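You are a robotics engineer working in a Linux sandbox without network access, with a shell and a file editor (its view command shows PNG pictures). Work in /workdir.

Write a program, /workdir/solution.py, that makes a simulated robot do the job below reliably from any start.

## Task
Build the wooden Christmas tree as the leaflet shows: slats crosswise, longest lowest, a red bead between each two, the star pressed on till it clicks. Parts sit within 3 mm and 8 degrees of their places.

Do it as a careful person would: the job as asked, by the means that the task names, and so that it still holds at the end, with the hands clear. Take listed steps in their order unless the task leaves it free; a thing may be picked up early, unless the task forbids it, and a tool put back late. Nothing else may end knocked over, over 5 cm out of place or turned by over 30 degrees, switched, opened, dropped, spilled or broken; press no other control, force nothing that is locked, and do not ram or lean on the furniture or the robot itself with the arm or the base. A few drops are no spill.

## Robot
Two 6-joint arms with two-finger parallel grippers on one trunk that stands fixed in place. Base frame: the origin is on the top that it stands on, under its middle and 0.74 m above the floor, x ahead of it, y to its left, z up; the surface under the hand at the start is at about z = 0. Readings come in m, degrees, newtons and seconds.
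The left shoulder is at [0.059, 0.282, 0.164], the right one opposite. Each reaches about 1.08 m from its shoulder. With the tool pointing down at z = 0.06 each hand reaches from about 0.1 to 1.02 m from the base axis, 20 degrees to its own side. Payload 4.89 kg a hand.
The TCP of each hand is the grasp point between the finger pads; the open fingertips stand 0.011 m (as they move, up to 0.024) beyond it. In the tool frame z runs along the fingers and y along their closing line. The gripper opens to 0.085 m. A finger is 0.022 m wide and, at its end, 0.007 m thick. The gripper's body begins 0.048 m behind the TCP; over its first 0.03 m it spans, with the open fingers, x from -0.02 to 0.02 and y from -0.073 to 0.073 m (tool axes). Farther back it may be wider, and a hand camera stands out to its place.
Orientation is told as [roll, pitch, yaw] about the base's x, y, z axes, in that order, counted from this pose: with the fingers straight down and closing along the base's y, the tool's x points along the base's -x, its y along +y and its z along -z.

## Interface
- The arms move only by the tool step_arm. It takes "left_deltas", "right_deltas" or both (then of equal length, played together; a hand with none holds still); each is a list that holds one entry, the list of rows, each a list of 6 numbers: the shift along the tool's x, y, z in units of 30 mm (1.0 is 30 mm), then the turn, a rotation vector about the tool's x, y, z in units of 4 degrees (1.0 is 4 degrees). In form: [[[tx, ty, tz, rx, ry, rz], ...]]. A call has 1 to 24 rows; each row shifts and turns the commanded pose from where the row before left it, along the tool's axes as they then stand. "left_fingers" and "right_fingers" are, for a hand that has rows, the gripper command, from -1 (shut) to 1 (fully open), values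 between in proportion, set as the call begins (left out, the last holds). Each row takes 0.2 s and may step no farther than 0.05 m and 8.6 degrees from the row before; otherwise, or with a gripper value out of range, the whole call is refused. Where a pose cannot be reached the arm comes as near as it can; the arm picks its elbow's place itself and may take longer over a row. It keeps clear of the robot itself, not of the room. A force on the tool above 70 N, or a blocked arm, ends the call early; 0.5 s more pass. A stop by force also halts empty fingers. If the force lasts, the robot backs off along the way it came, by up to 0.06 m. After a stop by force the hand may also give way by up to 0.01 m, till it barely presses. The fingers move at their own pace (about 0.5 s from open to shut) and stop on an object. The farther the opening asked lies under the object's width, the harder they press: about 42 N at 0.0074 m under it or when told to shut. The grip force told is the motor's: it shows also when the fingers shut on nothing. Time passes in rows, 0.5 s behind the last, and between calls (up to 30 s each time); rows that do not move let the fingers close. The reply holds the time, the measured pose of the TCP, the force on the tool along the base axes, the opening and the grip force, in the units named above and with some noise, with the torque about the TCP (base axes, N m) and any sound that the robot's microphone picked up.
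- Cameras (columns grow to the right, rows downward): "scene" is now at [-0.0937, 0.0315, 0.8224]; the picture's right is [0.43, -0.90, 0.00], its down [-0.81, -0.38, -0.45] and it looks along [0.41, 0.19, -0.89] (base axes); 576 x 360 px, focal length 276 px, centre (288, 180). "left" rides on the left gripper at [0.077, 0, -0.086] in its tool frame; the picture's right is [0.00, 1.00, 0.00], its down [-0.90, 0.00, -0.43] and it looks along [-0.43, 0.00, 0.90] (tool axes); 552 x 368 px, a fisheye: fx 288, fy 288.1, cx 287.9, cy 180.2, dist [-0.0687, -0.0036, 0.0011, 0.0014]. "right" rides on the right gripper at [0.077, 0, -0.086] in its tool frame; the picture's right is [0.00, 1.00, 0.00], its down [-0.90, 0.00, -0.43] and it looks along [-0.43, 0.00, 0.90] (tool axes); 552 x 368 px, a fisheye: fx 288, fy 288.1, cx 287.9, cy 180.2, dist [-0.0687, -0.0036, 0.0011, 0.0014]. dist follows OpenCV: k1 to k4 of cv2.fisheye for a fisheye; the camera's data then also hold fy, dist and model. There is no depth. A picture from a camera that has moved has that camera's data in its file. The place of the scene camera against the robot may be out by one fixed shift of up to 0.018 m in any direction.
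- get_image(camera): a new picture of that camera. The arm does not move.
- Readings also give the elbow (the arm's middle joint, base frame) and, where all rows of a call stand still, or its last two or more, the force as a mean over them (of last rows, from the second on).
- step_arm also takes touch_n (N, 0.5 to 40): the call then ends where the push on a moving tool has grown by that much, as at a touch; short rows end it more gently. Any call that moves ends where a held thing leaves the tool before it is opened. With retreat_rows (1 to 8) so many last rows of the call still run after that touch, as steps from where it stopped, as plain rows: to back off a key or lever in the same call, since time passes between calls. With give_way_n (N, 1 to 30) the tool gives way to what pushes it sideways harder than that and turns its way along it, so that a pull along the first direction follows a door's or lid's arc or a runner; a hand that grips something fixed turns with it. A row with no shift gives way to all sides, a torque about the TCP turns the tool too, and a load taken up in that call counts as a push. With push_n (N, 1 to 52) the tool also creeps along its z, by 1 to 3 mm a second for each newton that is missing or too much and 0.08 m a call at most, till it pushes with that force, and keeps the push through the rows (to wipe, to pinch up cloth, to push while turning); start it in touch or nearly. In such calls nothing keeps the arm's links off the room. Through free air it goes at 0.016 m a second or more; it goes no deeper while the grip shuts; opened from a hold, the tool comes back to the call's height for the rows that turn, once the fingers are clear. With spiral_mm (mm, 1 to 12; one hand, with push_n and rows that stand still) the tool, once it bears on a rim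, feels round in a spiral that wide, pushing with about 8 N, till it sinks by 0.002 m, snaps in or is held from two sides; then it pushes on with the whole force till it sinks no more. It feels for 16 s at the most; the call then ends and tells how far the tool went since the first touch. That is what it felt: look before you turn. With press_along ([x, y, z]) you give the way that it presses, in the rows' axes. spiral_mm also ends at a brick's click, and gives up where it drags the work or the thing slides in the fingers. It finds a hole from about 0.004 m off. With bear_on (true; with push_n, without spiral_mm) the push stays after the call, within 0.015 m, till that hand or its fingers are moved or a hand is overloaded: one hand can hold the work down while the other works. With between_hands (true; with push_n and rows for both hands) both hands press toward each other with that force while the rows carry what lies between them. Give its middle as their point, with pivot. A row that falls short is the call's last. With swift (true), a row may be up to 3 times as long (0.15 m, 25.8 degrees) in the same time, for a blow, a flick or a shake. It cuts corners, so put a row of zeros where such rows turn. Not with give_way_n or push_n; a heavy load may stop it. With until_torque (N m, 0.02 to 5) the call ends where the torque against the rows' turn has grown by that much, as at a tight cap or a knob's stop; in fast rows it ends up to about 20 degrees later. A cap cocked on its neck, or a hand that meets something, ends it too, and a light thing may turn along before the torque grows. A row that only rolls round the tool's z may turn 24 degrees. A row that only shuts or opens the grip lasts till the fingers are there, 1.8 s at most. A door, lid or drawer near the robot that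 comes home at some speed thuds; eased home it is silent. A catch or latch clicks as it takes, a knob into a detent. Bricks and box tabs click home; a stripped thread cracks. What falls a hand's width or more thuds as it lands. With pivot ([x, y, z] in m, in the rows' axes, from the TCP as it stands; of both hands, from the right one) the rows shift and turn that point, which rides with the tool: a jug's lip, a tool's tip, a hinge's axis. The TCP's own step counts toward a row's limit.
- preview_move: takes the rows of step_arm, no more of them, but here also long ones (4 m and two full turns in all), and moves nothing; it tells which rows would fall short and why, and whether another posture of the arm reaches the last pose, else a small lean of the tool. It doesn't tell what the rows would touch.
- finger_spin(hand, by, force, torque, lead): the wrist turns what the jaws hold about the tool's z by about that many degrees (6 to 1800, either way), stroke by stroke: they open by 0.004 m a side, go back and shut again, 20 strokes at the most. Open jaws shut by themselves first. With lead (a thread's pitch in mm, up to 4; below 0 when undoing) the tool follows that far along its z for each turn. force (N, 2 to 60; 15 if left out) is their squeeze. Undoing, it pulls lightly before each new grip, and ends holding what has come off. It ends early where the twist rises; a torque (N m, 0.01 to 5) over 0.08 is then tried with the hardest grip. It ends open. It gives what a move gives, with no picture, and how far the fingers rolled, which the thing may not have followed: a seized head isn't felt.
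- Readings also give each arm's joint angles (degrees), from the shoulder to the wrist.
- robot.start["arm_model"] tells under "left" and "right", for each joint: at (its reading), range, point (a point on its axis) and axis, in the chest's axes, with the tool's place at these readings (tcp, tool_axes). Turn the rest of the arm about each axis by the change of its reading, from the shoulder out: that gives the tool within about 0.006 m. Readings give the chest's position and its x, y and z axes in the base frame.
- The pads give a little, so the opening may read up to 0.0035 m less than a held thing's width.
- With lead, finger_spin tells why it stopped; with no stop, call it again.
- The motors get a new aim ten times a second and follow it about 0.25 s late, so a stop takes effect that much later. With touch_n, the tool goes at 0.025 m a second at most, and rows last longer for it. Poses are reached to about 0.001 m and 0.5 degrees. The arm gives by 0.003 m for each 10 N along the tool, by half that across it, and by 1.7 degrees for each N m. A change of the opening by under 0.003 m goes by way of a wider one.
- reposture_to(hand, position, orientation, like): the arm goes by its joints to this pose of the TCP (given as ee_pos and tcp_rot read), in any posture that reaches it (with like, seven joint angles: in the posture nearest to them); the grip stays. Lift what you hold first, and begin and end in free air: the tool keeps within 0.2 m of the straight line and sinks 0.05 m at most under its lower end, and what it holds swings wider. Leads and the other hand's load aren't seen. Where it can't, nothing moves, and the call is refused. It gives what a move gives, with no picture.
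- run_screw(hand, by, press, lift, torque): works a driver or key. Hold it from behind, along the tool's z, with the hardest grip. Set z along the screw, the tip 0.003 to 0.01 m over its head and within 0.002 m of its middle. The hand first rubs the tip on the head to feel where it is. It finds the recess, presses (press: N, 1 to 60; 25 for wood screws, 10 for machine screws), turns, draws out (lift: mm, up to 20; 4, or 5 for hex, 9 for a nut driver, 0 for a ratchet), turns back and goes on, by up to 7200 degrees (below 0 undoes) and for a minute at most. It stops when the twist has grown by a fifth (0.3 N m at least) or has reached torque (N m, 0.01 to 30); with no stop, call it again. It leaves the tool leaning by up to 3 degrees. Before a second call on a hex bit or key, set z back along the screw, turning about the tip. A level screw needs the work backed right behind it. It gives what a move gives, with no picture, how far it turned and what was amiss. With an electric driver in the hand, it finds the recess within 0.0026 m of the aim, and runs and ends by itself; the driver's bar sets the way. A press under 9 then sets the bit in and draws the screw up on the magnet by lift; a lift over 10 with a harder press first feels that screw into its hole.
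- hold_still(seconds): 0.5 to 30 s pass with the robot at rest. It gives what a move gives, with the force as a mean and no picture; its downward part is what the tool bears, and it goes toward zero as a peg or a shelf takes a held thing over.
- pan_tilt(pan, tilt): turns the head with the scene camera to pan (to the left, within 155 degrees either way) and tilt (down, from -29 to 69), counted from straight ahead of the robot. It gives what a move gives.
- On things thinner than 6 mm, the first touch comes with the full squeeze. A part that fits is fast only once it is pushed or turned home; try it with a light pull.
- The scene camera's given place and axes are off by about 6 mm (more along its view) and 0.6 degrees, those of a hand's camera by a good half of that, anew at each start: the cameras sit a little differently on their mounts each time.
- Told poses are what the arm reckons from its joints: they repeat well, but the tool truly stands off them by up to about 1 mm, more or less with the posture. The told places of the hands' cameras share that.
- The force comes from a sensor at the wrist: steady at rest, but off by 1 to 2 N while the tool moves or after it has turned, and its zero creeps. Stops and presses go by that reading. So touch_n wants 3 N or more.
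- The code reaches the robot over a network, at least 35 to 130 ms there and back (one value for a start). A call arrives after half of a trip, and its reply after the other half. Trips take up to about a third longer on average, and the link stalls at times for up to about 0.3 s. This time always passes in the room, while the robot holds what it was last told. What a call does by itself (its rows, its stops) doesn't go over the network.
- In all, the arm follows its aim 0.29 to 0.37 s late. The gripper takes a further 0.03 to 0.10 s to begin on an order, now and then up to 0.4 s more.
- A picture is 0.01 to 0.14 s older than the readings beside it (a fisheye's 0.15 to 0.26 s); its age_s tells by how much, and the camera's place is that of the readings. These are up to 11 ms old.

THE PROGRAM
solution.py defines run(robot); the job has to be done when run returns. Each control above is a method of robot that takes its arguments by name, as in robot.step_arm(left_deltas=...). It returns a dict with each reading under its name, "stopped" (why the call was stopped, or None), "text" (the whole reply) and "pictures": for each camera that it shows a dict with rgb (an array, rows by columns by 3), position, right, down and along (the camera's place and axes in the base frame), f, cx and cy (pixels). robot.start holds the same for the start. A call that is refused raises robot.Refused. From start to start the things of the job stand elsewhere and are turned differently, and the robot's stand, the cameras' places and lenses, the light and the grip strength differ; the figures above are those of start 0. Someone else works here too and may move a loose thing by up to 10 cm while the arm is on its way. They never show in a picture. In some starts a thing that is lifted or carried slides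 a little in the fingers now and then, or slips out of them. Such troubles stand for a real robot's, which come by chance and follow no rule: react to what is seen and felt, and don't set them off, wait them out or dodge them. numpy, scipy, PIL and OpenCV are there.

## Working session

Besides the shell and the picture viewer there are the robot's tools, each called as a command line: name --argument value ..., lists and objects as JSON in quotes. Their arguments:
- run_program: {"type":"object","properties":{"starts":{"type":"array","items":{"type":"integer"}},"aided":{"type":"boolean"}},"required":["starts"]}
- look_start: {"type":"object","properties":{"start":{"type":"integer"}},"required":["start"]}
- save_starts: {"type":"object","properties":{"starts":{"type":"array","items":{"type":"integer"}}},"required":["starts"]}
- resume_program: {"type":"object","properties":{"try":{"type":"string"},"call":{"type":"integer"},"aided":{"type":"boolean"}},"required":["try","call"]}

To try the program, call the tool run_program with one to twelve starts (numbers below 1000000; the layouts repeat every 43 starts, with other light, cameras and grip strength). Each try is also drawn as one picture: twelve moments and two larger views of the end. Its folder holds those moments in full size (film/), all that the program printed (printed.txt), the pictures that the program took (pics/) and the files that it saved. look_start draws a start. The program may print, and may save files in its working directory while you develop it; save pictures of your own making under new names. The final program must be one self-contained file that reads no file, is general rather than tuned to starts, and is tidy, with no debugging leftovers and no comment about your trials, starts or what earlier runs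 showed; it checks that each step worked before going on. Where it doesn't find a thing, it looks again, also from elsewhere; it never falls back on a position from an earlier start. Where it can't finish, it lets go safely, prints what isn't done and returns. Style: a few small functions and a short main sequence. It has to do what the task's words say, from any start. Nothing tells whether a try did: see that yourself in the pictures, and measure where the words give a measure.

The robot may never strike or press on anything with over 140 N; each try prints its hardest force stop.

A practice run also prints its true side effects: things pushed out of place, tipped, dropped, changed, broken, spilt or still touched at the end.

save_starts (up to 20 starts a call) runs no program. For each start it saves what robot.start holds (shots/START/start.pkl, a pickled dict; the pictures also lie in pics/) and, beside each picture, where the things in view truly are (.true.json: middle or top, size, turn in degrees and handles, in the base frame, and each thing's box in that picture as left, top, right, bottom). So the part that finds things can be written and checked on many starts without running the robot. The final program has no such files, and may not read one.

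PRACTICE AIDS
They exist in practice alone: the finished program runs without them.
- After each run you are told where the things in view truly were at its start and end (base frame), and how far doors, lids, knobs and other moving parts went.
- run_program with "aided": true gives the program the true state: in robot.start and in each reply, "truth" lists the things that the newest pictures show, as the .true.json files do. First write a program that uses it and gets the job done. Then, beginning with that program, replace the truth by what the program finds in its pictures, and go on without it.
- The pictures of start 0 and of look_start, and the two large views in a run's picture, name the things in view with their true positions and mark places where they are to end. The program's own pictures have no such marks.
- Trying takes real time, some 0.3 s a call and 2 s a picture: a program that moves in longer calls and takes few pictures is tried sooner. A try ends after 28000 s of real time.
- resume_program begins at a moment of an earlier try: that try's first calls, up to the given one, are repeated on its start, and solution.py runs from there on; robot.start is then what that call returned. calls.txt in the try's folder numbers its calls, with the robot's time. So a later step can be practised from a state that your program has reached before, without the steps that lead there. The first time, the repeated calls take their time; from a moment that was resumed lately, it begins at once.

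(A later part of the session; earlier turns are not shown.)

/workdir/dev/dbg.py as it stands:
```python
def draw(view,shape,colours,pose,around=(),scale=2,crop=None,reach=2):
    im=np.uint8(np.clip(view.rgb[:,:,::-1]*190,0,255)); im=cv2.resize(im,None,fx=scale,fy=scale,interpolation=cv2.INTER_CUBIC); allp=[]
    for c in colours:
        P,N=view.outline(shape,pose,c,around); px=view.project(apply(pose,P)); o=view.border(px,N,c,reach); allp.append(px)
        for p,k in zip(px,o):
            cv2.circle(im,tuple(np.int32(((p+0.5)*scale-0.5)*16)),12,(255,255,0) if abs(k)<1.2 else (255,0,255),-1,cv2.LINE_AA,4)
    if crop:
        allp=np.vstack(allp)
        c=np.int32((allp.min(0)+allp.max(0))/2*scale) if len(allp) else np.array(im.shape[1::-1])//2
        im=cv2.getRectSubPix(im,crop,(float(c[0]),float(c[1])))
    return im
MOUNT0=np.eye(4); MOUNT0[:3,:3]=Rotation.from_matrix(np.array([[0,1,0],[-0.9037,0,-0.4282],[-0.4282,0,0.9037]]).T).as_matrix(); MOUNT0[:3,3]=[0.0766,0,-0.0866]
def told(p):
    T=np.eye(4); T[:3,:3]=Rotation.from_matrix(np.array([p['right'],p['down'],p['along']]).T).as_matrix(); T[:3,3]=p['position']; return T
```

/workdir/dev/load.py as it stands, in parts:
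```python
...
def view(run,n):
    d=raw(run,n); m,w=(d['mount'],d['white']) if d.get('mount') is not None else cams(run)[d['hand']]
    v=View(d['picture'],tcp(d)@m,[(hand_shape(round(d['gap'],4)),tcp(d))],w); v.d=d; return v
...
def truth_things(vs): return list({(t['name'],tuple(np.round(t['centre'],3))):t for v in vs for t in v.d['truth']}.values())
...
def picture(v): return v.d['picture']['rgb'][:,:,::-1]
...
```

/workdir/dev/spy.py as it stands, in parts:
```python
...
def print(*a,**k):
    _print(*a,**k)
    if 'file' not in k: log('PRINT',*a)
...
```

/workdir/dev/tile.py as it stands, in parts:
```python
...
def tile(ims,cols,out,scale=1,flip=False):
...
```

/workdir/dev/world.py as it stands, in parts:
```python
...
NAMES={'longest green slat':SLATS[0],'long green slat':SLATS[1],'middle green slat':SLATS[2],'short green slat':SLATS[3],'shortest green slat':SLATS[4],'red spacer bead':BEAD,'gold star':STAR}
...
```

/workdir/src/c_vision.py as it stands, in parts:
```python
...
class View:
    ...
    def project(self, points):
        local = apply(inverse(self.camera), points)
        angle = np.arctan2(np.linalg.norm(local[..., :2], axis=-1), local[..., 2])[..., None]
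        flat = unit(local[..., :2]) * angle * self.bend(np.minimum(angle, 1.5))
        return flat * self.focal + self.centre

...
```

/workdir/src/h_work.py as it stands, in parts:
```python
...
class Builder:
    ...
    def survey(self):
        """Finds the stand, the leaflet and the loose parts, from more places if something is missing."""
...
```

```bash
cd /workdir && cat src/h_work.py dev/spy.py dev/drop.py dev/load.py dev/ed.py
```

```text
# ---------------------------------------------------------------- the work

LOOKOUT_HEIGHT = 0.4
LOOKOUTS = {-1: [(0.38, -0.25, 0, -10), (0.32, -0.1, 0, -10), (0.36, 0.06, 15, -10)],
            1: [(0.42, 0.2, 25, 0), (0.33, 0.26, 15, -10), (0.36, 0.42, 0, -10)]}
MORE_LOOKOUTS = {-1: [(0.55, 0.05, 30, -10), (0.58, -0.3, 0, -10), (0.35, -0.5, -30, -25), (0.25, -0.1, 40, -25)],
                 1: [(0.55, 0.1, -30, -10), (0.25, 0.1, -40, -25), (0.5, 0.6, 0, -20), (0.3, 0.62, 40, -25)]}
MOST_TRIES = 14


class Builder:
    def __init__(self, robot):
        self.room, self.up_to_date, self.clicked = Room(), False, False
        self.arms = {side: Arm(robot, side) for side in (-1, 1)}

    # -------- getting about

    def space(self, arm, opening=None):
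        load = placed(arm.load.balls(), arm.hold) if arm.load else np.zeros((0, 4))
        return Space(arm.side, self.room.blocks(arm.load), self.arms[-arm.side].aim, opening or arm.gap, load)

    def handling(self, arm):
        return Handling(self.room, arm.side, arm.load, arm.opening)

    def travel(self, arm, goal, opening=None):
        way = self.space(arm, opening).route(arm.aim, goal)
        if way is None:
            raise Trouble(f"the {arm.name} arm has no clear way")
        if not arm.move(way, opening):
            raise Trouble(f"the {arm.name} arm was stopped on its way")

    def rise(self):
        for arm in self.arms.values():
            if arm.aim[2, 3] < LOOKOUT_HEIGHT:
                arm.slide(raised(arm.aim, LOOKOUT_HEIGHT - arm.aim[2, 3]), 0.03)

    def park(self, arm):
        """Folds an arm up out of the way. The shoulder does not turn till the stand has been found."""
        known = self.room.stand is not None
        goal = parking(self.room, arm.side) if known else folded(arm.side, to_polar(arm.side, arm.aim)[0])
        if apart(arm.aim, goal) > 0.01:
            self.travel(arm, goal)

    # -------- looking

    def look_round(self, arm, lookouts):
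        """Pictures from those of the lookouts that the arm can get to."""
        views = []
        self.park(self.arms[-arm.side])
        for x, y, heading, tilt in lookouts[arm.side]:
            goal = tool_pose((x, y, LOOKOUT_HEIGHT), heading, tilt)
            if self.space(arm).route(arm.aim, goal):
                self.travel(arm, goal)
                if not arm.load and arm.gap < WIDEST_GAP - 0.005:
                    arm.set_fingers(WIDEST_GAP)
                views.append(arm.look())
                if arm.load:
                    views[-1].near.append((arm.load.kind.shape, arm.pose @ arm.hold))
        return views

    def update_stand(self, views):
        stand = find_stand(views, self.room) if views else None
        if stand is not None:
            self.room.stand = stand
        return stand is not None

    def check_seat(self, views):
        """Notes the present step as done if its part has come to sit on the tree."""
        room = self.room
        if STEPS[room.done] is not STAR or self.clicked:
            for seat in (room.seat(room.done, turn) for turn in ((0,) if room.done else (0, 90))):
                if self.sits(seat, views):
                    return room.add(seat)

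    def survey(self):
        """Finds the stand, the leaflet and the loose parts, from more places if something is missing."""
        room, views = self.room, []
        if room.stand is None:
            self.rise()
        for lookouts in (LOOKOUTS, MORE_LOOKOUTS):
            for arm in self.arms.values():
                views += self.look_round(arm, lookouts)
                stand_seen = self.update_stand(views)
            leaflet = find_leaflet(views)
            room.leaflet = room.leaflet if leaflet is None else leaflet
            room.take_stock(find_parts(views, room.fixtures()))
            if stand_seen and any(kind is STEPS[room.done] for kind in room.missing()):
                self.check_seat(views)
            if stand_seen and room.leaflet is not None and not room.missing():
                break
        if not stand_seen:
            raise Trouble("the stand is not to be seen")
        self.up_to_date = True

    def sight_part(self, arm, part):
        """Looks at a part from close by; tells whether it lies about where it was thought to."""
        view, around = arm.look(), self.room.fixtures() + [other.body() for other in self.room.loose if other is not part]
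        seen, found = fit_lying(part, [view], around, (24, 12, 6, 3, 2))
        if found < 0.55:
            nearby = [other for other in find_parts([view], around, [part.kind.colour]) if other.kind is part.kind]
            if not nearby:
                raise Trouble(f"the {part.kind.name} is not where it was")
            seen = nearby[0]
        change, part.pose = between(part.pose, seen.pose), seen.pose
        return np.linalg.norm(change[:3]) < 0.009 and np.linalg.norm(change[3:]) < 8

    def sight_load(self, arm):
        """Measures how the part sits in the fingers; gives the picture."""
        view, kind = arm.look(), arm.load.kind
        hold, found = fit_held(kind, arm.hold, arm.pose, view)
        if found < 0.35:
            raise Trouble(f"the {kind.name} does not sit in the fingers as it should")
        arm.hold = hold
        view.near.append((kind.shape, arm.pose @ hold))
        return view

    def sight_post(self, arm, over):
        """Looks at the post from both sides, past the held part; tells whether it was found."""
        views, room = [], self.room
        for side in (-1, 1):
            vantages = [aside(over, side * by) for by in SIDE_LOOKS]
            vantages = [pose for pose in vantages if self.space(arm).clearance([pose]) > -0.002] or vantages[:1]
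            for vantage in vantages:
                self.travel(arm, vantage)
                views.append(self.sight_load(arm))
                if len(views[-1].outline(POST_HEAD, room.stand, "post", ())[0]) > 45:
                    break
        start = frame((*room.stand[:2, 3], 0), yaw_of(room.stand))
        stand, found = fit(POST_HEAD, ["post"], start, views, (0.005, 0.005, 0.001, 0, 0, 5),
                           [part.body() for part in room.tree()], (20, 10, 5, 3, 2))
        if found > 0.35:
            room.stand = stand
        return found > 0.35

    # -------- handling

    def fetch(self, arm, plan):
        """Picks the part up; tells whether it did, or else has seen it lie elsewhere."""
        part, hold = plan.part, inverse(plan.grip.pose) @ plan.part.pose
        self.park(self.arms[-arm.side])
        self.travel(arm, plan.ready, plan.grip.opening)
        if not self.sight_part(arm, part):
            return False
        try:
            if arm.feel(part.pose @ inverse(hold), 0.005, 6) > 0.004:
                raise Trouble(f"something was in the way to the {part.kind.name}")
            if not self.sight_part(arm, part):
                return False
            if apart(arm.pose, part.pose @ inverse(hold)) > 0.0015:
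                arm.feel(part.pose @ inverse(hold), 0.002, 6)
            arm.set_fingers(0)
            if not 0.008 < arm.gap < plan.grip.opening - 0.003:
                arm.set_fingers(arm.opening)
                raise Trouble(f"the fingers did not close on the {part.kind.name}")
            arm.load, arm.hold = part, hold
            return True
        finally:
            arm.slide(arm.aim @ inverse(plan.grip.pose) @ plan.ready)

    def put_down(self, arm, spots):
        """Lays the held part on the first of these spots that the hand can get to, or else on some other."""
        part = arm.load
        spots = [*spots, *free_spots(self.room, part, [part.rest()])]
        spot, over = next(self.handling(arm).landings(arm.aim, arm.hold, spots, 0), (None, None))
        if spot is None:
            raise Trouble(f"there is no room to put the {part.kind.name} down")
        self.travel(arm, over)
        with contextlib.suppress(Trouble):
            self.sight_load(arm)
        down = spot @ inverse(arm.hold)
        if arm.feel(raised(down, 0.008), 0.005, 6) < 0.004:
            arm.feel(raised(down, -0.005), 0.001, 4)
        landed = shifted(spot, (arm.pose @ arm.hold - spot)[:3, 3] * (1, 1, 0))
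        arm.set_fingers(arm.opening)
        part.pose = landed
        arm.slide(over)

    def lower(self, arm, down):
        """Threads the held slat or bead on the post and down to its seat; tells whether it got there."""
        entered = lifted_to(down, self.room.done, POST_TOP - 0.01)
        if arm.feel(entered, 0.0012, 9) > 0.004:
            arm.press(10, 2, spiral_mm=4)
            if arm.pose[2, 3] > entered[2, 3] + 0.004:
                return False
        for above, step, force in ((0.005, 0.005, 10), (-0.006, 0.001, 4)):
            drop = down[2, 3] + above - arm.aim[2, 3]
            if drop < 0:
                arm.feel(raised(arm.aim, drop), step, force)
        return arm.pose[2, 3] < down[2, 3] + 0.004

    def click_on(self, arm, down):
        """Sets the star on the peg and presses it home; tells whether it clicked."""
        arm.heard = ""
        if arm.feel(raised(down, -0.002), 0.001, 4) > 0.011:
            arm.press(10, 2, spiral_mm=4)
        for force in (12, 22, 32):
            arm.press(force, 10)
            self.clicked = "snap" in arm.heard or "click" in arm.heard
            if self.clicked:
                break
        return self.clicked

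    def sits(self, seat, views):
        """Tells whether the pictures show the part of the present step on this seat."""
        kind = STEPS[self.room.done]
        leeway = (0.002, 0.002, 0.005, 2, 2, 0 if kind is BEAD else 4)
        pose, found = fit(kind.shape, [kind.colour], seat, views, leeway, self.room.fixtures(), judge=np.mean)
        error = between(seat, pose)
        return found > 0.35 and np.linalg.norm(error[:3]) < 0.005 and np.linalg.norm(error[3:]) < 8

    def mount(self, arm, seat):
        """From over the post, brings the held part to its seat and lets go; tells whether it did."""
        room, part = self.room, arm.load
        down = seat @ inverse(arm.hold)
        over, start = hovering(down, room.done), lifted_to(down, room.done, PEG_TOP + 0.003)
        if self.handling(arm).bare.clearance(line(over, down)) < -0.003:
            return False
        try:
            arm.move(line(arm.aim, over) + line(over, start, 0.006))
            arm.settle(start)
            if not (self.click_on if part.kind is STAR else self.lower)(arm, down):
                return False
            arm.set_fingers(arm.opening)
            if not self.sits(seat, [arm.look()]):
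                raise Trouble(f"the {part.kind.name} is not seen on its seat")
            room.loose.remove(part)
            room.add(seat)
            return True
        finally:
            arm.slide(raised(arm.aim, over[2, 3] - arm.aim[2, 3] + 0.04 * (part.kind is STAR)))

    def build_on(self, arm):
        """Puts the held part on the tree."""
        room, part = self.room, arm.load
        for _ in range(3):
            seat = self.handling(arm).seat_from(arm.aim, arm.hold, room.done, -0.002)
            if seat is None:
                break
            on_stand = inverse(room.stand) @ seat
            if not self.sight_post(arm, hovering(seat @ inverse(arm.hold), room.done)):
                self.update_stand(self.look_round(arm, LOOKOUTS))
            elif self.mount(arm, room.stand @ on_stand):
                return
        raise Trouble(f"the {part.kind.name} did not go on the post")

    def put_back(self):
        for arm in self.arms.values():
            if arm.load:
                self.put_down(arm, [arm.load.pose])

    def next_move(self):
        """Puts the next part on the tree, or at least where it can be taken there from."""
        room, kind = self.room, STEPS[self.room.done]
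        plan = plan_move(room, {side: arm.aim for side, arm in self.arms.items()})
        if plan is None:
            raise Trouble(f"the {kind.name} is " + ("not to be seen" if kind in room.missing() else "out of reach"))
        arm = self.arms[plan.side]
        if self.fetch(arm, plan):
            if plan.spots:
                self.put_down(arm, plan.spots)
            else:
                self.build_on(arm)

    def withdraw(self):
        with contextlib.suppress(Trouble):
            self.put_back()
        for arm in self.arms.values():
            with contextlib.suppress(Trouble):
                self.park(arm)


def run(robot):
    builder, tries = Builder(robot), collections.Counter()
    while builder.room.done < len(STEPS) and tries[builder.room.done] < MOST_TRIES:
        tries[builder.room.done] += 1
        try:
            if builder.up_to_date:
                builder.next_move()
            else:
                builder.put_back()
                builder.survey()
        except Trouble as trouble:
            print(f"Setback: {trouble}.")
            builder.up_to_date = False
    builder.withdraw()
    missing = [kind.name for kind in STEPS[builder.room.done:]]
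    print("Not on the tree: " + ", ".join(missing) + "." if missing else "The tree is built and the star has clicked on.")


import pickle, sys, time as _time
np.set_printoptions(suppress=True, precision=1, linewidth=250)
LOG=open('log.txt','w')
def log(*a): print(*a,file=LOG,flush=True)
MM=np.array([1000]*3+[1]*3)
def _chain(n=2):
    f=sys._getframe(n); out=[]
    while f and f.f_code.co_name not in('run','_run'):
        if f.f_code.co_name not in('move','slide','look','wrapper','next_move','feel','<listcomp>'): out.append(f.f_code.co_name)
        f=f.f_back
    return out
class Spy:
    def __init__(s, r): s.r=r; s.start=r.start; s.n=0; s.calls=0; s.read=r.start; s.Refused=r.Refused; s.truth=None; s.seen={}
    def step_arm(s, **k):
        h='left' if 'left_deltas' in k else 'right'; s.calls+=1
        try: r=s.r.step_arm(**k)
        except s.r.Refused as e: log('REFUSED',e); raise
        s.read=r
        extra={a:b for a,b in r.items() if not a.startswith(('left','right','chest','head','text','truth','time','stopped','pictures'))}
        st=(r['stopped'] or '').replace('the force on the tool changed by as much as was asked; the commanded pose','TOUCH').replace('stopped in row','')[:150]
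        log('  #%d %.0fs %s %s n=%d %s p%s r%s F%s g%.1f %s %s'%(s.calls,r['time'],h[0],_chain()[0],len(k[h+'_deltas'][0]),' '.join('%s=%.2g'%(a.split('_')[-1] if 'fing' in a else a,b) for a,b in k.items() if isinstance(b,(int,float))),np.array(r[h+'_ee_pos'])*1000,np.round(r[h+'_tcp_rot']).astype(int),np.array(r[h+'_ft_force']),1000*r[h+'_finger_gap'],st,extra or ''))
        if 'push_n' in k: log('     TEXT',' | '.join(l for l in r['text'].split('\n') if not l.startswith(('left','right','chest','head','time')))[:400])
        return r
    def get_image(s, camera):
        r=s.r.get_image(camera=camera); s.n+=1; s.calls+=1; s.truth=r.get('truth'); tag=_chain()[0].replace('look_round','survey'); arm=[a for a in B.arms.values() if a.name==camera][0]
        pickle.dump(dict(picture=r['pictures'][camera],truth=s.truth,hand=camera,pos=s.read[camera+'_ee_pos'],rot=s.read[camera+'_tcp_rot'],gap=s.read[camera+'_finger_gap'],tag=tag,
            mount=arm.mount,white=arm.white,hold=arm.hold,load=arm.load and arm.load.kind.name,stand=B.room.stand,leaflet=B.room.leaflet,done=B.room.done,loose=[(p.kind.name,p.pose) for p in B.room.loose]),open('v%03d_%d_%s.pkl'%(s.n,B.room.done,tag),'wb'))
        if tag=='survey': s.seen.update({(t['name'],tuple(np.round(t['centre'],2))):t for t in s.truth or []})
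        log('  #%d picture v%03d %s'%(s.calls,s.n,tag))
        return r
def _err(name,pose):
    c=[t for t in SPY.truth or [] if t['name'].replace('green ','').replace('red spacer ','').replace('gold ','').replace('log tree ','')==name]
    if not c: return ''
    t=min(c,key=lambda t:np.linalg.norm(np.array(t['centre'])-pose[:3,3])); e=(pose[:3,3]-t['centre'])*1000; per=90 if name=='stand' else 180
    return 'ERR %s yaw %.1f tilt %.1f/%s'%(e[:2] if name=='stand' else e,0 if name=='bead' else (yaw_of(pose)-t['yaw']+per/2)%per-per/2,np.degrees(np.arccos(min(abs(pose[2,2]),1))),t['tilt'])
_fit=fit
def fit(shape,colours,pose,views,*a,**k):
    p,q=_fit(shape,colours,pose,views,*a,**k); c=_chain()
    if c[0] in('calibrate','sight_post','sits'): log('     FIT',c[0],between(pose,p)*MM,'q%.2f'%q,_err('stand',p) if c[0]=='sight_post' else _err(STEPS[min(B.room.done,9)].name,p) if c[0]=='sits' else '')
    return p,q
_fl=fit_lying
def fit_lying(part,*a):
    p,q=_fl(part,*a)
    if 'sight_part' in _chain(): log('     FIT lying',part.kind.name,between(part.pose,p.pose)*MM,'q%.2f'%q,_err(part.kind.name,p.pose))
    return p,q
_fh=fit_held
def fit_held(kind,hold,tool,view):
    p,q=_fh(kind,hold,tool,view); log('     FIT held',between(hold,p)*MM,'q%.2f'%q,_err(kind.name,tool@p)); return p,q
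_sv=Builder.survey
def _survey(s):
    t=_time.process_time(); _sv(s); r=s.room
    log('SURVEY %.0fs stand'%(_time.process_time()-t),r.stand[:2,3]*1000,round(yaw_of(r.stand)),'leaflet',r.leaflet is not None and r.leaflet[:2,3]*1000,'; '.join('%s %s %d%s'%(p.kind.name,(p.pose[:3,3]*1000).round(),yaw_of(p.pose),'' if p.upright() else ' FALLEN') for p in r.loose))
    if r.done: log('TRUTH','; '.join('%s %s y%d t%d'%(t['name'].replace('green ','').replace('red spacer ',''),(np.array(t['centre'])*1000).round(),t['yaw'],t['tilt']) for t in SPY.seen.values() if np.linalg.norm(np.array(t['centre'][:2])-r.stand[:2,3])>0.006 and 'leaflet' not in t['name']))
    SPY.seen={}
Builder.survey=_survey
_fe=Builder.fetch
def _fetch(s,arm,plan):
    log('STEP',s.room.done,plan.part.kind.name,arm.name,'RELAY %s'%(plan.spots[0][:2,3]*1000) if plan.spots else '','open %.0f'%(1000*plan.grip.opening),'polar',to_polar(plan.side,plan.grip.pose)*[1,1000,1000,1,1,1],'grip',(inverse(plan.part.pose)@plan.grip.pose)[:3,3]*1000); return _fe(s,arm,plan)
Builder.fetch=_fetch
_lo=Builder.lower
def _lower(s,arm,down):
    r=_lo(s,arm,down); log('     LOWERED',r,(arm.pose-down)[:3,3]*1000); return r
Builder.lower=_lower
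_bi=Builder.__init__
def _init(s,r):
    global B; B=s; _bi(s,r)
Builder.__init__=_init
_print=print
def print(*a,**k):
    _print(*a,**k)
    if 'file' not in k: log('PRINT',*a)
_run=run
def run(robot):
    global SPY; SPY=Spy(robot); _run(SPY)

DROP_P,DROP_T=0.55,(1.5,7.5)
_rng=None; _step=Spy.step_arm; _dropped=set(); _due=[None]
def _step_arm(s,**k):
    global _rng
    if _rng is None: _rng=np.random.default_rng(int(abs(s.start['left_ee_pos'][0])*1e4)+int(s.start['pictures']['left']['rgb'].sum()))
    h='left' if 'left_deltas' in k else 'right'; arm=[a for a in B.arms.values() if a.name==h][0]
    if not arm.load: _due[0]=None; s.t0=None; return _step(s,**k)
    if s.t0 is None:
        s.t0=s.read['time']
        if B.room.done not in _dropped:
            _dropped.add(B.room.done)
            if _rng.random()<(1 if B.room.done==9 else DROP_P): _due[0]=s.t0+_rng.uniform(*DROP_T)
    rows=k[h+'_deltas'][0]
    if _due[0] is None or 'touch_n' in k or 'push_n' in k or s.read['time']+0.2*len(rows)+0.5<_due[0]: return _step(s,**k)
    n=int(np.clip((_due[0]-s.read['time'])/0.2,1,len(rows))); _due[0]=None
    _step(s,**{h+'_deltas':[rows[:n]]}); log('DROP',arm.load.kind.name,(np.array(s.read[h+'_ee_pos'])*1000).round())
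    _step(s,**{h+'_deltas':[[[0]*6]*2],h+'_fingers':float(np.clip(2*(arm.gap+0.012)/0.085-1,-1,1))})
    r=dict(_step(s,**{h+'_deltas':[[[0]*6]*2]})); r['stopped']='the held thing left the tool'
    return r
Spy.step_arm=_step_arm
import sys,glob,pickle,time,os; sys.path.insert(0,'/workdir/dev')
for f in sorted(glob.glob('/workdir/src/[a-y]_*.py'))+['/workdir/dev/world.py','/workdir/dev/dbg.py']: exec(compile(open(f).read(),f,'exec'))
from tile import tile
np.set_printoptions(suppress=True,precision=2,linewidth=200)
KINDS={k.name:k for k in STEPS}
def raw(run,n): return pickle.load(open(glob.glob(f'/workdir/runs/{run}/v{n:03d}*.pkl')[0],'rb'))
def tcp(d): return frame(d['pos'],*d['rot'][::-1])@DOWN
def calib(pics,gap,white):
    hs=moved(hand_shape(round(gap,4)),inverse(CAMERA_MOUNT))
    T,q=fit(hs,['pad'],np.eye(4),[View(p,np.eye(4),[],white) for p in pics],[.002]*3+[.3]*3,reaches=(20,10,5,3,2))
    return CAMERA_MOUNT@inverse(T)
_c={}
def cams(run):
    if run not in _c:
        ds=[pickle.load(open(f,'rb')) for f in sorted(glob.glob(f'/workdir/runs/{run}/v*survey.pkl'))[:6]]; r={}
        for h in('left','right'):
            P=[d for d in ds if d['hand']==h]
            if P[-1].get('mount') is not None: r[h]=(P[-1]['mount'],P[-1]['white']); continue
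            w=np.median(P[0]['picture']['rgb'][30:220,120:440].reshape(-1,3),axis=0); r[h]=(calib([p['picture'] for p in P[:2]],P[0]['gap'],w),w)
        _c[run]=r
    return _c[run]
def view(run,n):
    d=raw(run,n); m,w=(d['mount'],d['white']) if d.get('mount') is not None else cams(run)[d['hand']]
    v=View(d['picture'],tcp(d)@m,[(hand_shape(round(d['gap'],4)),tcp(d))],w); v.d=d; return v
def surveys(run,first=1,count=6): return [view(run,n) for n in range(first,first+count) if glob.glob(f'/workdir/runs/{run}/v{n:03d}*survey.pkl')]
def room_of(v):
    r=Room(); d=v.d; r.stand=d.get('stand'); r.leaflet=d.get('leaflet'); r.done=d.get('done',0); r.loose=[Part(KINDS[n],p) for n,p in d.get('loose',[])]; return r
def truth_things(vs): return list({(t['name'],tuple(np.round(t['centre'],3))):t for v in vs for t in v.d['truth']}.values())
def truth_room(vs): return room_from(truth_things(vs))
def picture(v): return v.d['picture']['rgb'][:,:,::-1]
RUNS=[f'007_start{s}' for s in [0,2,3,4,5,6,7,8,9,10,11,12]]+['006_start1']
def sub(p,*pairs):
    s=open(p).read()
    for a,b in pairs:
        assert s.count(a)==1,(p,a,s.count(a))
        s=s.replace(a,b)
    open(p,'w').write(s)
def cut(p,a,b,new):
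    s=open(p).read(); i=s.index(a); j=s.index(b,i) if b else len(s); open(p,'w').write(s[:i]+new+s[j:])
A,B,C,D,P,F,G,H=[__import__('glob').glob('/workdir/src/%s_*.py'%c)[0] for c in 'abcdefgh']
```

```bash
cd /workdir && for s in 0 3 5 7 8 9; do echo "=== $s"; grep -E "^(DROP|PRINT|TRUTH|STEP)" runs/012_start$s/log.txt | cut -c1-170 | awk '/^STEP/{print $1,$2,$3,$4,$5,$6; next}{print}' | uniq | head -48; done
```

```text
=== 0
STEP 0 longest slat right open
STEP 1 bead right open 44
DROP bead [238.   4. 122.]
PRINT Setback: the bead slipped out of the fingers.
TRUTH bead [274. 226.  11.] y-11 t0; long slat [194. 460.   7.] y-62 t0; bead [287. 141.  11.] y-88 t0; middle slat [313. 454.   7.] y-90 t0; bead [347. 150.  11.] y-91 t
STEP 1 bead right open 44
STEP 2 long slat left RELAY
STEP 2 long slat left open
STEP 3 bead right open 44
STEP 4 middle slat left open
DROP middle slat [312. 366. 320.]
PRINT Setback: the middle slat slipped out of the fingers.
TRUTH bead [274. 226.  11.] y-11 t0; middle slat [313. 374.   7.] y-90 t0; short slat [402.  40.   7.] y-85 t0; bead [245.  12.  11.] y149 t0; shortest slat [403. -94.   
STEP 4 middle slat right open
STEP 5 bead right open 44
DROP bead [200.  75. 320.]
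PRINT Setback: the bead slipped out of the fingers.
TRUTH bead [274. 226.  11.] y-11 t0; short slat [402.  40.   7.] y-85 t0; bead [205.  82.  11.] y-162 t0; shortest slat [403. -94.   7.] y-153 t0; gold star [ 301. -126. 
STEP 5 bead right open 44
STEP 6 short slat left open
DROP short slat [375.  67. 320.]
PRINT Setback: the short slat slipped out of the fingers.
TRUTH bead [274. 226.  11.] y-11 t0; short slat [382.  59.   7.] y-50 t0; shortest slat [403. -94.   7.] y-153 t0; gold star [ 301. -126.   40.] y-78 t0
STEP 6 short slat left open
STEP 7 bead right open 44
DROP bead [176. 238. 299.]
PRINT Setback: the bead slipped out of the fingers.
TRUTH bead [151. 264.  59.] y93 t90; shortest slat [403. -94.   7.] y-153 t0; gold star [ 301. -126.   40.] y-78 t0
PRINT Setback: the bead is not to be seen.
TRUTH bead [151. 264.  59.] y93 t90; shortest slat [403. -94.   7.] y-153 t0; gold star [ 301. -126.   40.] y-78 t0
PRINT Setback: the bead is not to be seen.
TRUTH bead [151. 264.  59.] y93 t90; shortest slat [403. -94.   7.] y-153 t0; gold star [ 301. -126.   40.] y-78 t0
PRINT Setback: the bead is not to be seen.
TRUTH bead [151. 264.  59.] y93 t90; shortest slat [403. -94.   7.] y-153 t0; gold star [ 301. -126.   40.] y-78 t0
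PRINT Setback: the bead is not to be seen.
TRUTH bead [151. 264.  59.] y93 t90; shortest slat [403. -94.   7.] y-153 t0; gold star [ 301. -126.   40.] y-78 t0
PRINT Setback: the bead is not to be seen.
TRUTH bead [151. 264.  59.] y93 t90; shortest slat [403. -94.   7.] y-153 t0; gold star [ 301. -126.   40.] y-78 t0
PRINT Setback: the bead is not to be seen.
TRUTH bead [151. 264.  59.] y93 t90; shortest slat [403. -94.   7.] y-153 t0; gold star [ 301. -126.   40.] y-78 t0
PRINT Not on the tree: bead, shortest slat, star.
=== 3
STEP 0 longest slat left open
STEP 1 bead right open 44
DROP bead [299.  -3. 154.]
PRINT Setback: the bead slipped out of the fingers.
TRUTH bead [316.   3.  11.] y-74 t0; long slat [178. 343.   7.] y92 t0; bead [414. -31.  11.] y-95 t0; middle slat [350. 404.   7.] y72 t0; bead [358.  -9.  11.] y-88 t0;
STEP 1 bead left open 44
STEP 2 long slat left open
DROP long slat [388. 242. 319.]
PRINT Setback: the long slat slipped out of the fingers.
TRUTH long slat [357. 305.   7.] y7 t180; bead [414. -31.  11.] y-95 t0; middle slat [350. 405.   7.] y72 t0; bead [358.  -9.  11.] y-88 t0; short slat [517. -31.   7.] y
STEP 2 long slat left open
STEP 3 bead right open 44
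PRINT Setback: the middle slat is not to be seen.
TRUTH bead [414. -31.  11.] y-95 t0; middle slat [350. 405.   7.] y72 t0; bead [358.  -9.  11.] y-88 t0; short slat [517. -31.   7.] y103 t0; shortest slat [ 338. -261.  
STEP 4 middle slat left open
DROP middle slat [370. 271. 321.]
PRINT Setback: the middle slat slipped out of the fingers.
TRUTH bead [414. -31.  11.] y-95 t0; middle slat [382. 296.   7.] y29 t0; bead [358.  -9.  11.] y-88 t0; short slat [517. -31.   7.] y103 t0; shortest slat [ 338. -261.  
STEP 4 middle slat left open
STEP 5 bead right open 44
DROP bead [427. 116. 299.]
PRINT Setback: the bead slipped out of the fingers.
TRUTH bead [ 365. -220.   11.] y65 t180; bead [358.  -9.  11.] y-88 t0; short slat [517. -31.   7.] y103 t0; shortest slat [ 338. -261.    7.] y177 t0; gold star [ 254. -
STEP 5 bead right open 44
STEP 6 short slat right open
STEP 7 bead left open 44
DROP bead [366. 102. 269.]
PRINT Setback: the bead slipped out of the fingers.
TRUTH bead [305.   0.  11.] y-33 t0; shortest slat [ 338. -261.    7.] y177 t0; gold star [ 254. -188.   40.] y-136 t0
STEP 7 bead left open 44
STEP 8 shortest slat right open
DROP shortest slat [ 352. -212.  162.]
PRINT Setback: the shortest slat slipped out of the fingers.
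TRUTH shortest slat [ 359. -216.    7.] y179 t0; gold star [ 254. -188.   40.] y-136 t0
STEP 8 shortest slat right open
STEP 9 star right open 34
DROP star [ 305. -129.  190.]
PRINT Setback: the star slipped out of the fingers.
TRUTH gold star [ 251. -139.   26.] y-173 t72
PRINT Setback: the star is not to be seen.
TRUTH gold star [ 251. -139.   26.] y-173 t72
PRINT Setback: the star is not to be seen.
TRUTH gold star [ 251. -139.   26.] y-173 t72
PRINT Setback: the star is not to be seen.
TRUTH gold star [ 251. -139.   26.] y-173 t72
PRINT Setback: the star is not to be seen.
TRUTH gold star [ 251. -139.   26.] y-173 t72
PRINT Setback: the star is not to be seen.
=== 5
STEP 0 longest slat right open
DROP longest slat [473. 279. 254.]
PRINT Setback: the longest slat slipped out of the fingers.
STEP 0 longest slat right open
STEP 1 bead right open 44
STEP 2 long slat left open
PRINT Setback: the long slat did not go on the post.
TRUTH long slat [466. 221. 365.] y-155 t16; bead [ 331. -125.   11.] y-99 t0; middle slat [370. 399.   7.] y108 t0; bead [425. -25.  11.] y-102 t0; short slat [498.  17. 
STEP 2 long slat left open
STEP 3 bead right open 44
DROP bead [298. 137. 320.]
PRINT Setback: the bead slipped out of the fingers.
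TRUTH bead [ 331. -125.   11.] y-99 t0; middle slat [370. 399.   7.] y108 t0; bead [425. -25.  11.] y-102 t0; short slat [498.  17.   7.] y-108 t0; bead [231. 191.  11.] 
STEP 3 bead right open 44
PRINT Setback: the bead slipped out of the fingers.
TRUTH bead [ 346. -153.   11.] y116 t180; middle slat [370. 399.   7.] y108 t0; bead [425. -25.  11.] y-102 t0; short slat [498.  17.   7.] y-108 t0; bead [231. 191.  11.
STEP 3 bead right open 44
PRINT Setback: the bead slipped out of the fingers.
TRUTH bead [ 346. -153.   11.] y116 t180; middle slat [370. 399.   7.] y108 t0; bead [389. -74.  11.] y-122 t0; short slat [498.  17.   7.] y-108 t0; bead [231. 191.  11.
STEP 3 bead right open 44
STEP 4 middle slat right open
STEP 5 bead right open 44
STEP 6 short slat right open
STEP 7 bead right open 44
STEP 8 shortest slat right open
DROP shortest slat [465. -84. 182.]
PRINT Setback: the shortest slat slipped out of the fingers.
TRUTH shortest slat [473. -77.   7.] y53 t0; gold star [219. -79.  40.] y-119 t0
STEP 8 shortest slat right open
STEP 9 star right open 34
DROP star [220. -78. 189.]
PRINT Setback: the star slipped out of the fingers.
TRUTH gold star [220. -81.  40.] y-121 t0
STEP 9 star right open 34
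PRINT The tree is built and the star has clicked on.
=== 7
STEP 0 longest slat right open
PRINT Setback: something was in the way to the longest slat.
STEP 0 longest slat left open
DROP longest slat [450. 451. 156.]
PRINT Setback: the longest slat slipped out of the fingers.
STEP 0 longest slat left open
STEP 1 bead left open 44
DROP bead [252. 107. 278.]
PRINT Setback: the bead slipped out of the fingers.
TRUTH bead [299.  12.  11.] y-54 t0; long slat [243. 394.   7.] y75 t0; bead [261. 107.  55.] y112 t0; middle slat [351. 364.   7.] y-98 t0; bead [375.   5.  11.] y-84 t0
STEP 1 bead right open 44
STEP 2 long slat left open
DROP long slat [286. 545. 146.]
PRINT Setback: the long slat slipped out of the fingers.
TRUTH long slat [278. 513.   7.] y76 t0; bead [261. 107.  55.] y112 t0; middle slat [351. 364.   7.] y-98 t0; bead [375.   5.  11.] y-84 t0; short slat [575.  13.   7.] y
STEP 2 long slat left open
STEP 3 bead right open 44
DROP bead [320.  -7. 157.]
PRINT Setback: the bead slipped out of the fingers.
TRUTH bead [261. 107.  55.] y112 t0; middle slat [351. 364.   7.] y-98 t0; bead [347.  42.  15.] y-13 t90; short slat [575.  13.   7.] y-57 t0; bead [265. -60.  11.] y-65
STEP 3 bead right open 44
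STEP 4 middle slat left open
STEP 5 bead right RELAY [350.
DROP bead [367. -51.  84.]
PRINT Setback: the bead slipped out of the fingers.
TRUTH bead [261. 107.  55.] y112 t0; bead [ 352. -101.   11.] y47 t180; short slat [575.  13.   7.] y-57 t0; shortest slat [ 454. -125.    7.] y-106 t0; gold star [ 349. 
STEP 5 bead left open 44
STEP 6 short slat left open
PRINT Setback: the bead is not to be seen.
TRUTH bead [259. 108.  55.] y111 t0; shortest slat [ 454. -125.    7.] y-106 t0; gold star [ 349. -157.   40.] y-107 t0
PRINT Setback: the bead is not to be seen.
TRUTH bead [259. 108.  55.] y111 t0; shortest slat [ 454. -125.    7.] y-106 t0; gold star [ 349. -157.   40.] y-107 t0
PRINT Setback: the bead is not to be seen.
TRUTH bead [259. 108.  55.] y111 t0; shortest slat [ 454. -125.    7.] y-106 t0; gold star [ 349. -157.   40.] y-107 t0
PRINT Setback: the bead is not to be seen.
TRUTH bead [259. 108.  55.] y111 t0; shortest slat [ 454. -125.    7.] y-106 t0; gold star [ 349. -157.   40.] y-107 t0
PRINT Setback: the bead is not to be seen.
TRUTH bead [259. 108.  55.] y111 t0; shortest slat [ 454. -125.    7.] y-106 t0; gold star [ 349. -157.   40.] y-107 t0
PRINT Setback: the bead is not to be seen.
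TRUTH bead [259. 108.  55.] y111 t0; shortest slat [ 454. -125.    7.] y-106 t0; gold star [ 349. -157.   40.] y-107 t0
PRINT Setback: the bead is not to be seen.
TRUTH bead [259. 108.  55.] y111 t0; shortest slat [ 454. -125.    7.] y-106 t0; gold star [ 349. -157.   40.] y-107 t0
PRINT Not on the tree: bead, shortest slat, star.
=== 8
STEP 0 longest slat left open
DROP longest slat [394. 168. 320.]
PRINT Setback: the longest slat slipped out of the fingers.
STEP 0 longest slat left open
PRINT Setback: the longest slat is not where it was.
STEP 0 longest slat left open
PRINT Setback: the longest slat is not where it was.
STEP 0 longest slat left open
PRINT Setback: the longest slat is not where it was.
STEP 0 longest slat left open
PRINT Setback: the longest slat is not where it was.
STEP 0 longest slat left open
PRINT Not on the tree: longest slat, bead, long slat, bead, middle slat, bead, short slat, bead, shortest slat, star.
=== 9
STEP 0 longest slat left open
DROP longest slat [448. 270. 319.]
PRINT Setback: the longest slat slipped out of the fingers.
STEP 0 longest slat left open
PRINT Setback: the longest slat is not where it was.
STEP 0 longest slat left open
PRINT Setback: the longest slat is not where it was.
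STEP 0 longest slat left open
PRINT Not on the tree: longest slat, bead, long slat, bead, middle slat, bead, short slat, bead, shortest slat, star.
```

```bash
cd /workdir && cat dev/dbg.py dev/world.py dev/tile.py; ls runs/012_start8 | head -80
```

```text
def draw(view,shape,colours,pose,around=(),scale=2,crop=None,reach=2):
    im=np.uint8(np.clip(view.rgb[:,:,::-1]*190,0,255)); im=cv2.resize(im,None,fx=scale,fy=scale,interpolation=cv2.INTER_CUBIC); allp=[]
    for c in colours:
        P,N=view.outline(shape,pose,c,around); px=view.project(apply(pose,P)); o=view.border(px,N,c,reach); allp.append(px)
        for p,k in zip(px,o):
            cv2.circle(im,tuple(np.int32(((p+0.5)*scale-0.5)*16)),12,(255,255,0) if abs(k)<1.2 else (255,0,255),-1,cv2.LINE_AA,4)
    if crop:
        allp=np.vstack(allp)
        c=np.int32((allp.min(0)+allp.max(0))/2*scale) if len(allp) else np.array(im.shape[1::-1])//2
        im=cv2.getRectSubPix(im,crop,(float(c[0]),float(c[1])))
    return im
MOUNT0=np.eye(4); MOUNT0[:3,:3]=Rotation.from_matrix(np.array([[0,1,0],[-0.9037,0,-0.4282],[-0.4282,0,0.9037]]).T).as_matrix(); MOUNT0[:3,3]=[0.0766,0,-0.0866]
def told(p):
    T=np.eye(4); T[:3,:3]=Rotation.from_matrix(np.array([p['right'],p['down'],p['along']]).T).as_matrix(); T[:3,3]=p['position']; return T
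import json
NAMES={'longest green slat':SLATS[0],'long green slat':SLATS[1],'middle green slat':SLATS[2],'short green slat':SLATS[3],'shortest green slat':SLATS[4],'red spacer bead':BEAD,'gold star':STAR}
def leaflet_from_truth(t):
    return frame((*t['centre'][:2],0),t['yaw'])@frame((0,-0.0965,0),roll=60)
def room_from(things):
    room=Room()
    for t in things:
        if t['name'] in NAMES:
            k=NAMES[t['name']]; room.loose.append(Part(k,frame((*t['centre'][:2],k.half[2]),t['yaw'])))
        elif 'stand' in t['name']: room.stand=frame((*t['centre'][:2],0),t['yaw'])
        elif 'leaflet' in t['name']: room.leaflet=leaflet_from_truth(t)
    return room
def things_of(s):
    T={}
    for c in ['scene','left','right']:
        for t in json.load(open(f'/workdir/shots/{s}/pics/000_{c}.true.json'))['things']: T[(t['name'],tuple(t['centre']))]=t
    return list(T.values())
import sys,cv2,numpy as np
def tile(ims,cols,out,scale=1,flip=False):
    ims=[cv2.imread(i) if isinstance(i,str) else i for i in ims]
    if flip: ims=[i[::-1,::-1] for i in ims]
    h=max(i.shape[0] for i in ims); w=max(i.shape[1] for i in ims)
    ims=[cv2.copyMakeBorder(np.ascontiguousarray(i),0,h-i.shape[0],0,w-i.shape[1],0) for i in ims]
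    while len(ims)%cols: ims.append(np.zeros_like(ims[0]))
    im=np.vstack([np.hstack(ims[i:i+cols]) for i in range(0,len(ims),cols)])
    if scale!=1: im=cv2.resize(im,None,fx=scale,fy=scale,interpolation=cv2.INTER_CUBIC if scale>1 else cv2.INTER_AREA)
    cv2.imwrite(out,im)
if __name__=='__main__':
    tile(sys.argv[5:],int(sys.argv[2]),sys.argv[1],float(sys.argv[3]),int(sys.argv[4]))
calls.txt
film
film.png
log.txt
pics
printed.txt
solution.py
v001_0_survey.pkl
v002_0_survey.pkl
v003_0_survey.pkl
v004_0_survey.pkl
v005_0_survey.pkl
v006_0_survey.pkl
v007_0_sight_part.pkl
v008_0_sight_part.pkl
v009_0_survey.pkl
v010_0_survey.pkl
v011_0_survey.pkl
v012_0_survey.pkl
v013_0_survey.pkl
v014_0_survey.pkl
v015_0_sight_part.pkl
v016_0_sight_part.pkl
v017_0_survey.pkl
v018_0_survey.pkl
v019_0_survey.pkl
v020_0_survey.pkl
v021_0_survey.pkl
v022_0_survey.pkl
v023_0_sight_part.pkl
v024_0_sight_part.pkl
v025_0_survey.pkl
v026_0_survey.pkl
v027_0_survey.pkl
v028_0_survey.pkl
v029_0_survey.pkl
v030_0_survey.pkl
v031_0_survey.pkl
v032_0_survey.pkl
v033_0_survey.pkl
v034_0_survey.pkl
v035_0_survey.pkl
v036_0_survey.pkl
v037_0_sight_part.pkl
v038_0_sight_part.pkl
v039_0_sight_part.pkl
v040_0_survey.pkl
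v041_0_survey.pkl
v042_0_survey.pkl
v043_0_survey.pkl
v044_0_survey.pkl
v045_0_survey.pkl
v046_0_survey.pkl
v047_0_survey.pkl
v048_0_survey.pkl
v049_0_survey.pkl
v050_0_survey.pkl
v051_0_survey.pkl
v052_0_sight_part.pkl
v053_0_sight_part.pkl
v054_0_sight_part.pkl
v055_0_survey.pkl
v056_0_survey.pkl
v057_0_survey.pkl
v058_0_survey.pkl
v059_0_survey.pkl
v060_0_survey.pkl
v061_0_survey.pkl
v062_0_survey.pkl
v063_0_survey.pkl
v064_0_survey.pkl
v065_0_survey.pkl
v066_0_survey.pkl
v067_0_sight_part.pkl
```

```bash
cd /workdir && cat > dev/s1.py <<'E'
from load import *
import re
ims=[]
for s in [0,3,7,8,9,10,13,15,17,19]:
    run=f'012_start{s}'; fs=sorted(glob.glob(f'runs/{run}/v*survey.pkl')); ns=[int(os.path.basename(f)[1:4]) for f in fs][-14:]
    vs=[view(run,n) for n in ns]; st=vs[-1].d['stand']
    T=[t for t in truth_things(vs) if t['name'] in NAMES and np.linalg.norm(np.array(t['centre'][:2])-st[:2,3])>0.006 and (abs(t['centre'][2]-NAMES[t['name']].half[2])>0.002)]
    print(s,ns[0],ns[-1],vs[-1].d['done'],st[:2,3],[(t['name'],t['centre'],t['yaw'],t['tilt'],t.get('size')) for t in T])
    t=T[0]; row=[]
    cand=sorted(vs,key=lambda v:np.linalg.norm(v.project(np.array(t['centre']))-(280,130)))
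    for v in cand[:4]:
        c=v.project(np.array(t['centre'])); im=cv2.getRectSubPix(np.ascontiguousarray(picture(v)),(160,110),tuple(map(float,c))); row.append(cv2.resize(im,None,fx=2,fy=2,interpolation=cv2.INTER_CUBIC))
    ims+=row
tile(ims[:20],4,'/tmp/a.png'); tile(ims[20:],4,'/tmp/b.png')
print(T[0])
E
OMP_NUM_THREADS=1 python dev/s1.py
```

```text
0 101 114 7 [0.13 0.21] [('red spacer bead', [0.151, 0.264, 0.059], 93.0, 90, [0.033, 0.033, 0.021])]
3 189 202 9 [0.39 0.16] [('gold star', [0.251, -0.139, 0.026], -173.0, 72, [0.065, 0.028, 0.08])]
7 186 199 7 [0.26 0.16] [('red spacer bead', [0.259, 0.108, 0.055], 111.0, 0, [0.033, 0.033, 0.021])]
8 50 66 0 [0.34 0.08] [('longest green slat', [0.385, 0.229, 0.032], -115.0, 13, [0.24, 0.036, 0.013])]
9 25 42 0 [0.39 0.12] [('longest green slat', [0.455, 0.302, 0.029], -116.0, 14, [0.24, 0.036, 0.013])]
10 144 157 5 [0.31 0.13] [('red spacer bead', [0.359, 0.092, 0.055], -49.0, 180, [0.033, 0.033, 0.021]), ('red spacer bead', [0.344, 0.058, 0.123], -109.0, 0, [0.033, 0.033, 0.021])]
13 68 81 0 [0.28 0.27] [('longest green slat', [0.335, 0.296, 0.051], -71.0, 0, [0.24, 0.036, 0.013])]
15 85 98 2 [0.25 0.17] [('long green slat', [0.195, 0.287, 0.034], -69.0, 17, [0.2, 0.036, 0.013])]
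17 37 54 0 [0.4  0.07] [('longest green slat', [0.448, 0.232, 0.031], -98.0, 12, [0.24, 0.036, 0.013])]
19 105 118 2 [0.39 0.08] [('long green slat', [0.388, 0.307, 0.02], -148.0, 0, [0.2, 0.036, 0.013])]
{'name': 'long green slat', 'centre': [0.388, 0.307, 0.02], 'size': [0.2, 0.036, 0.013], 'yaw': -148.0, 'tilt': 0, 'foot_top_z': [0.013, 0.026]}
```

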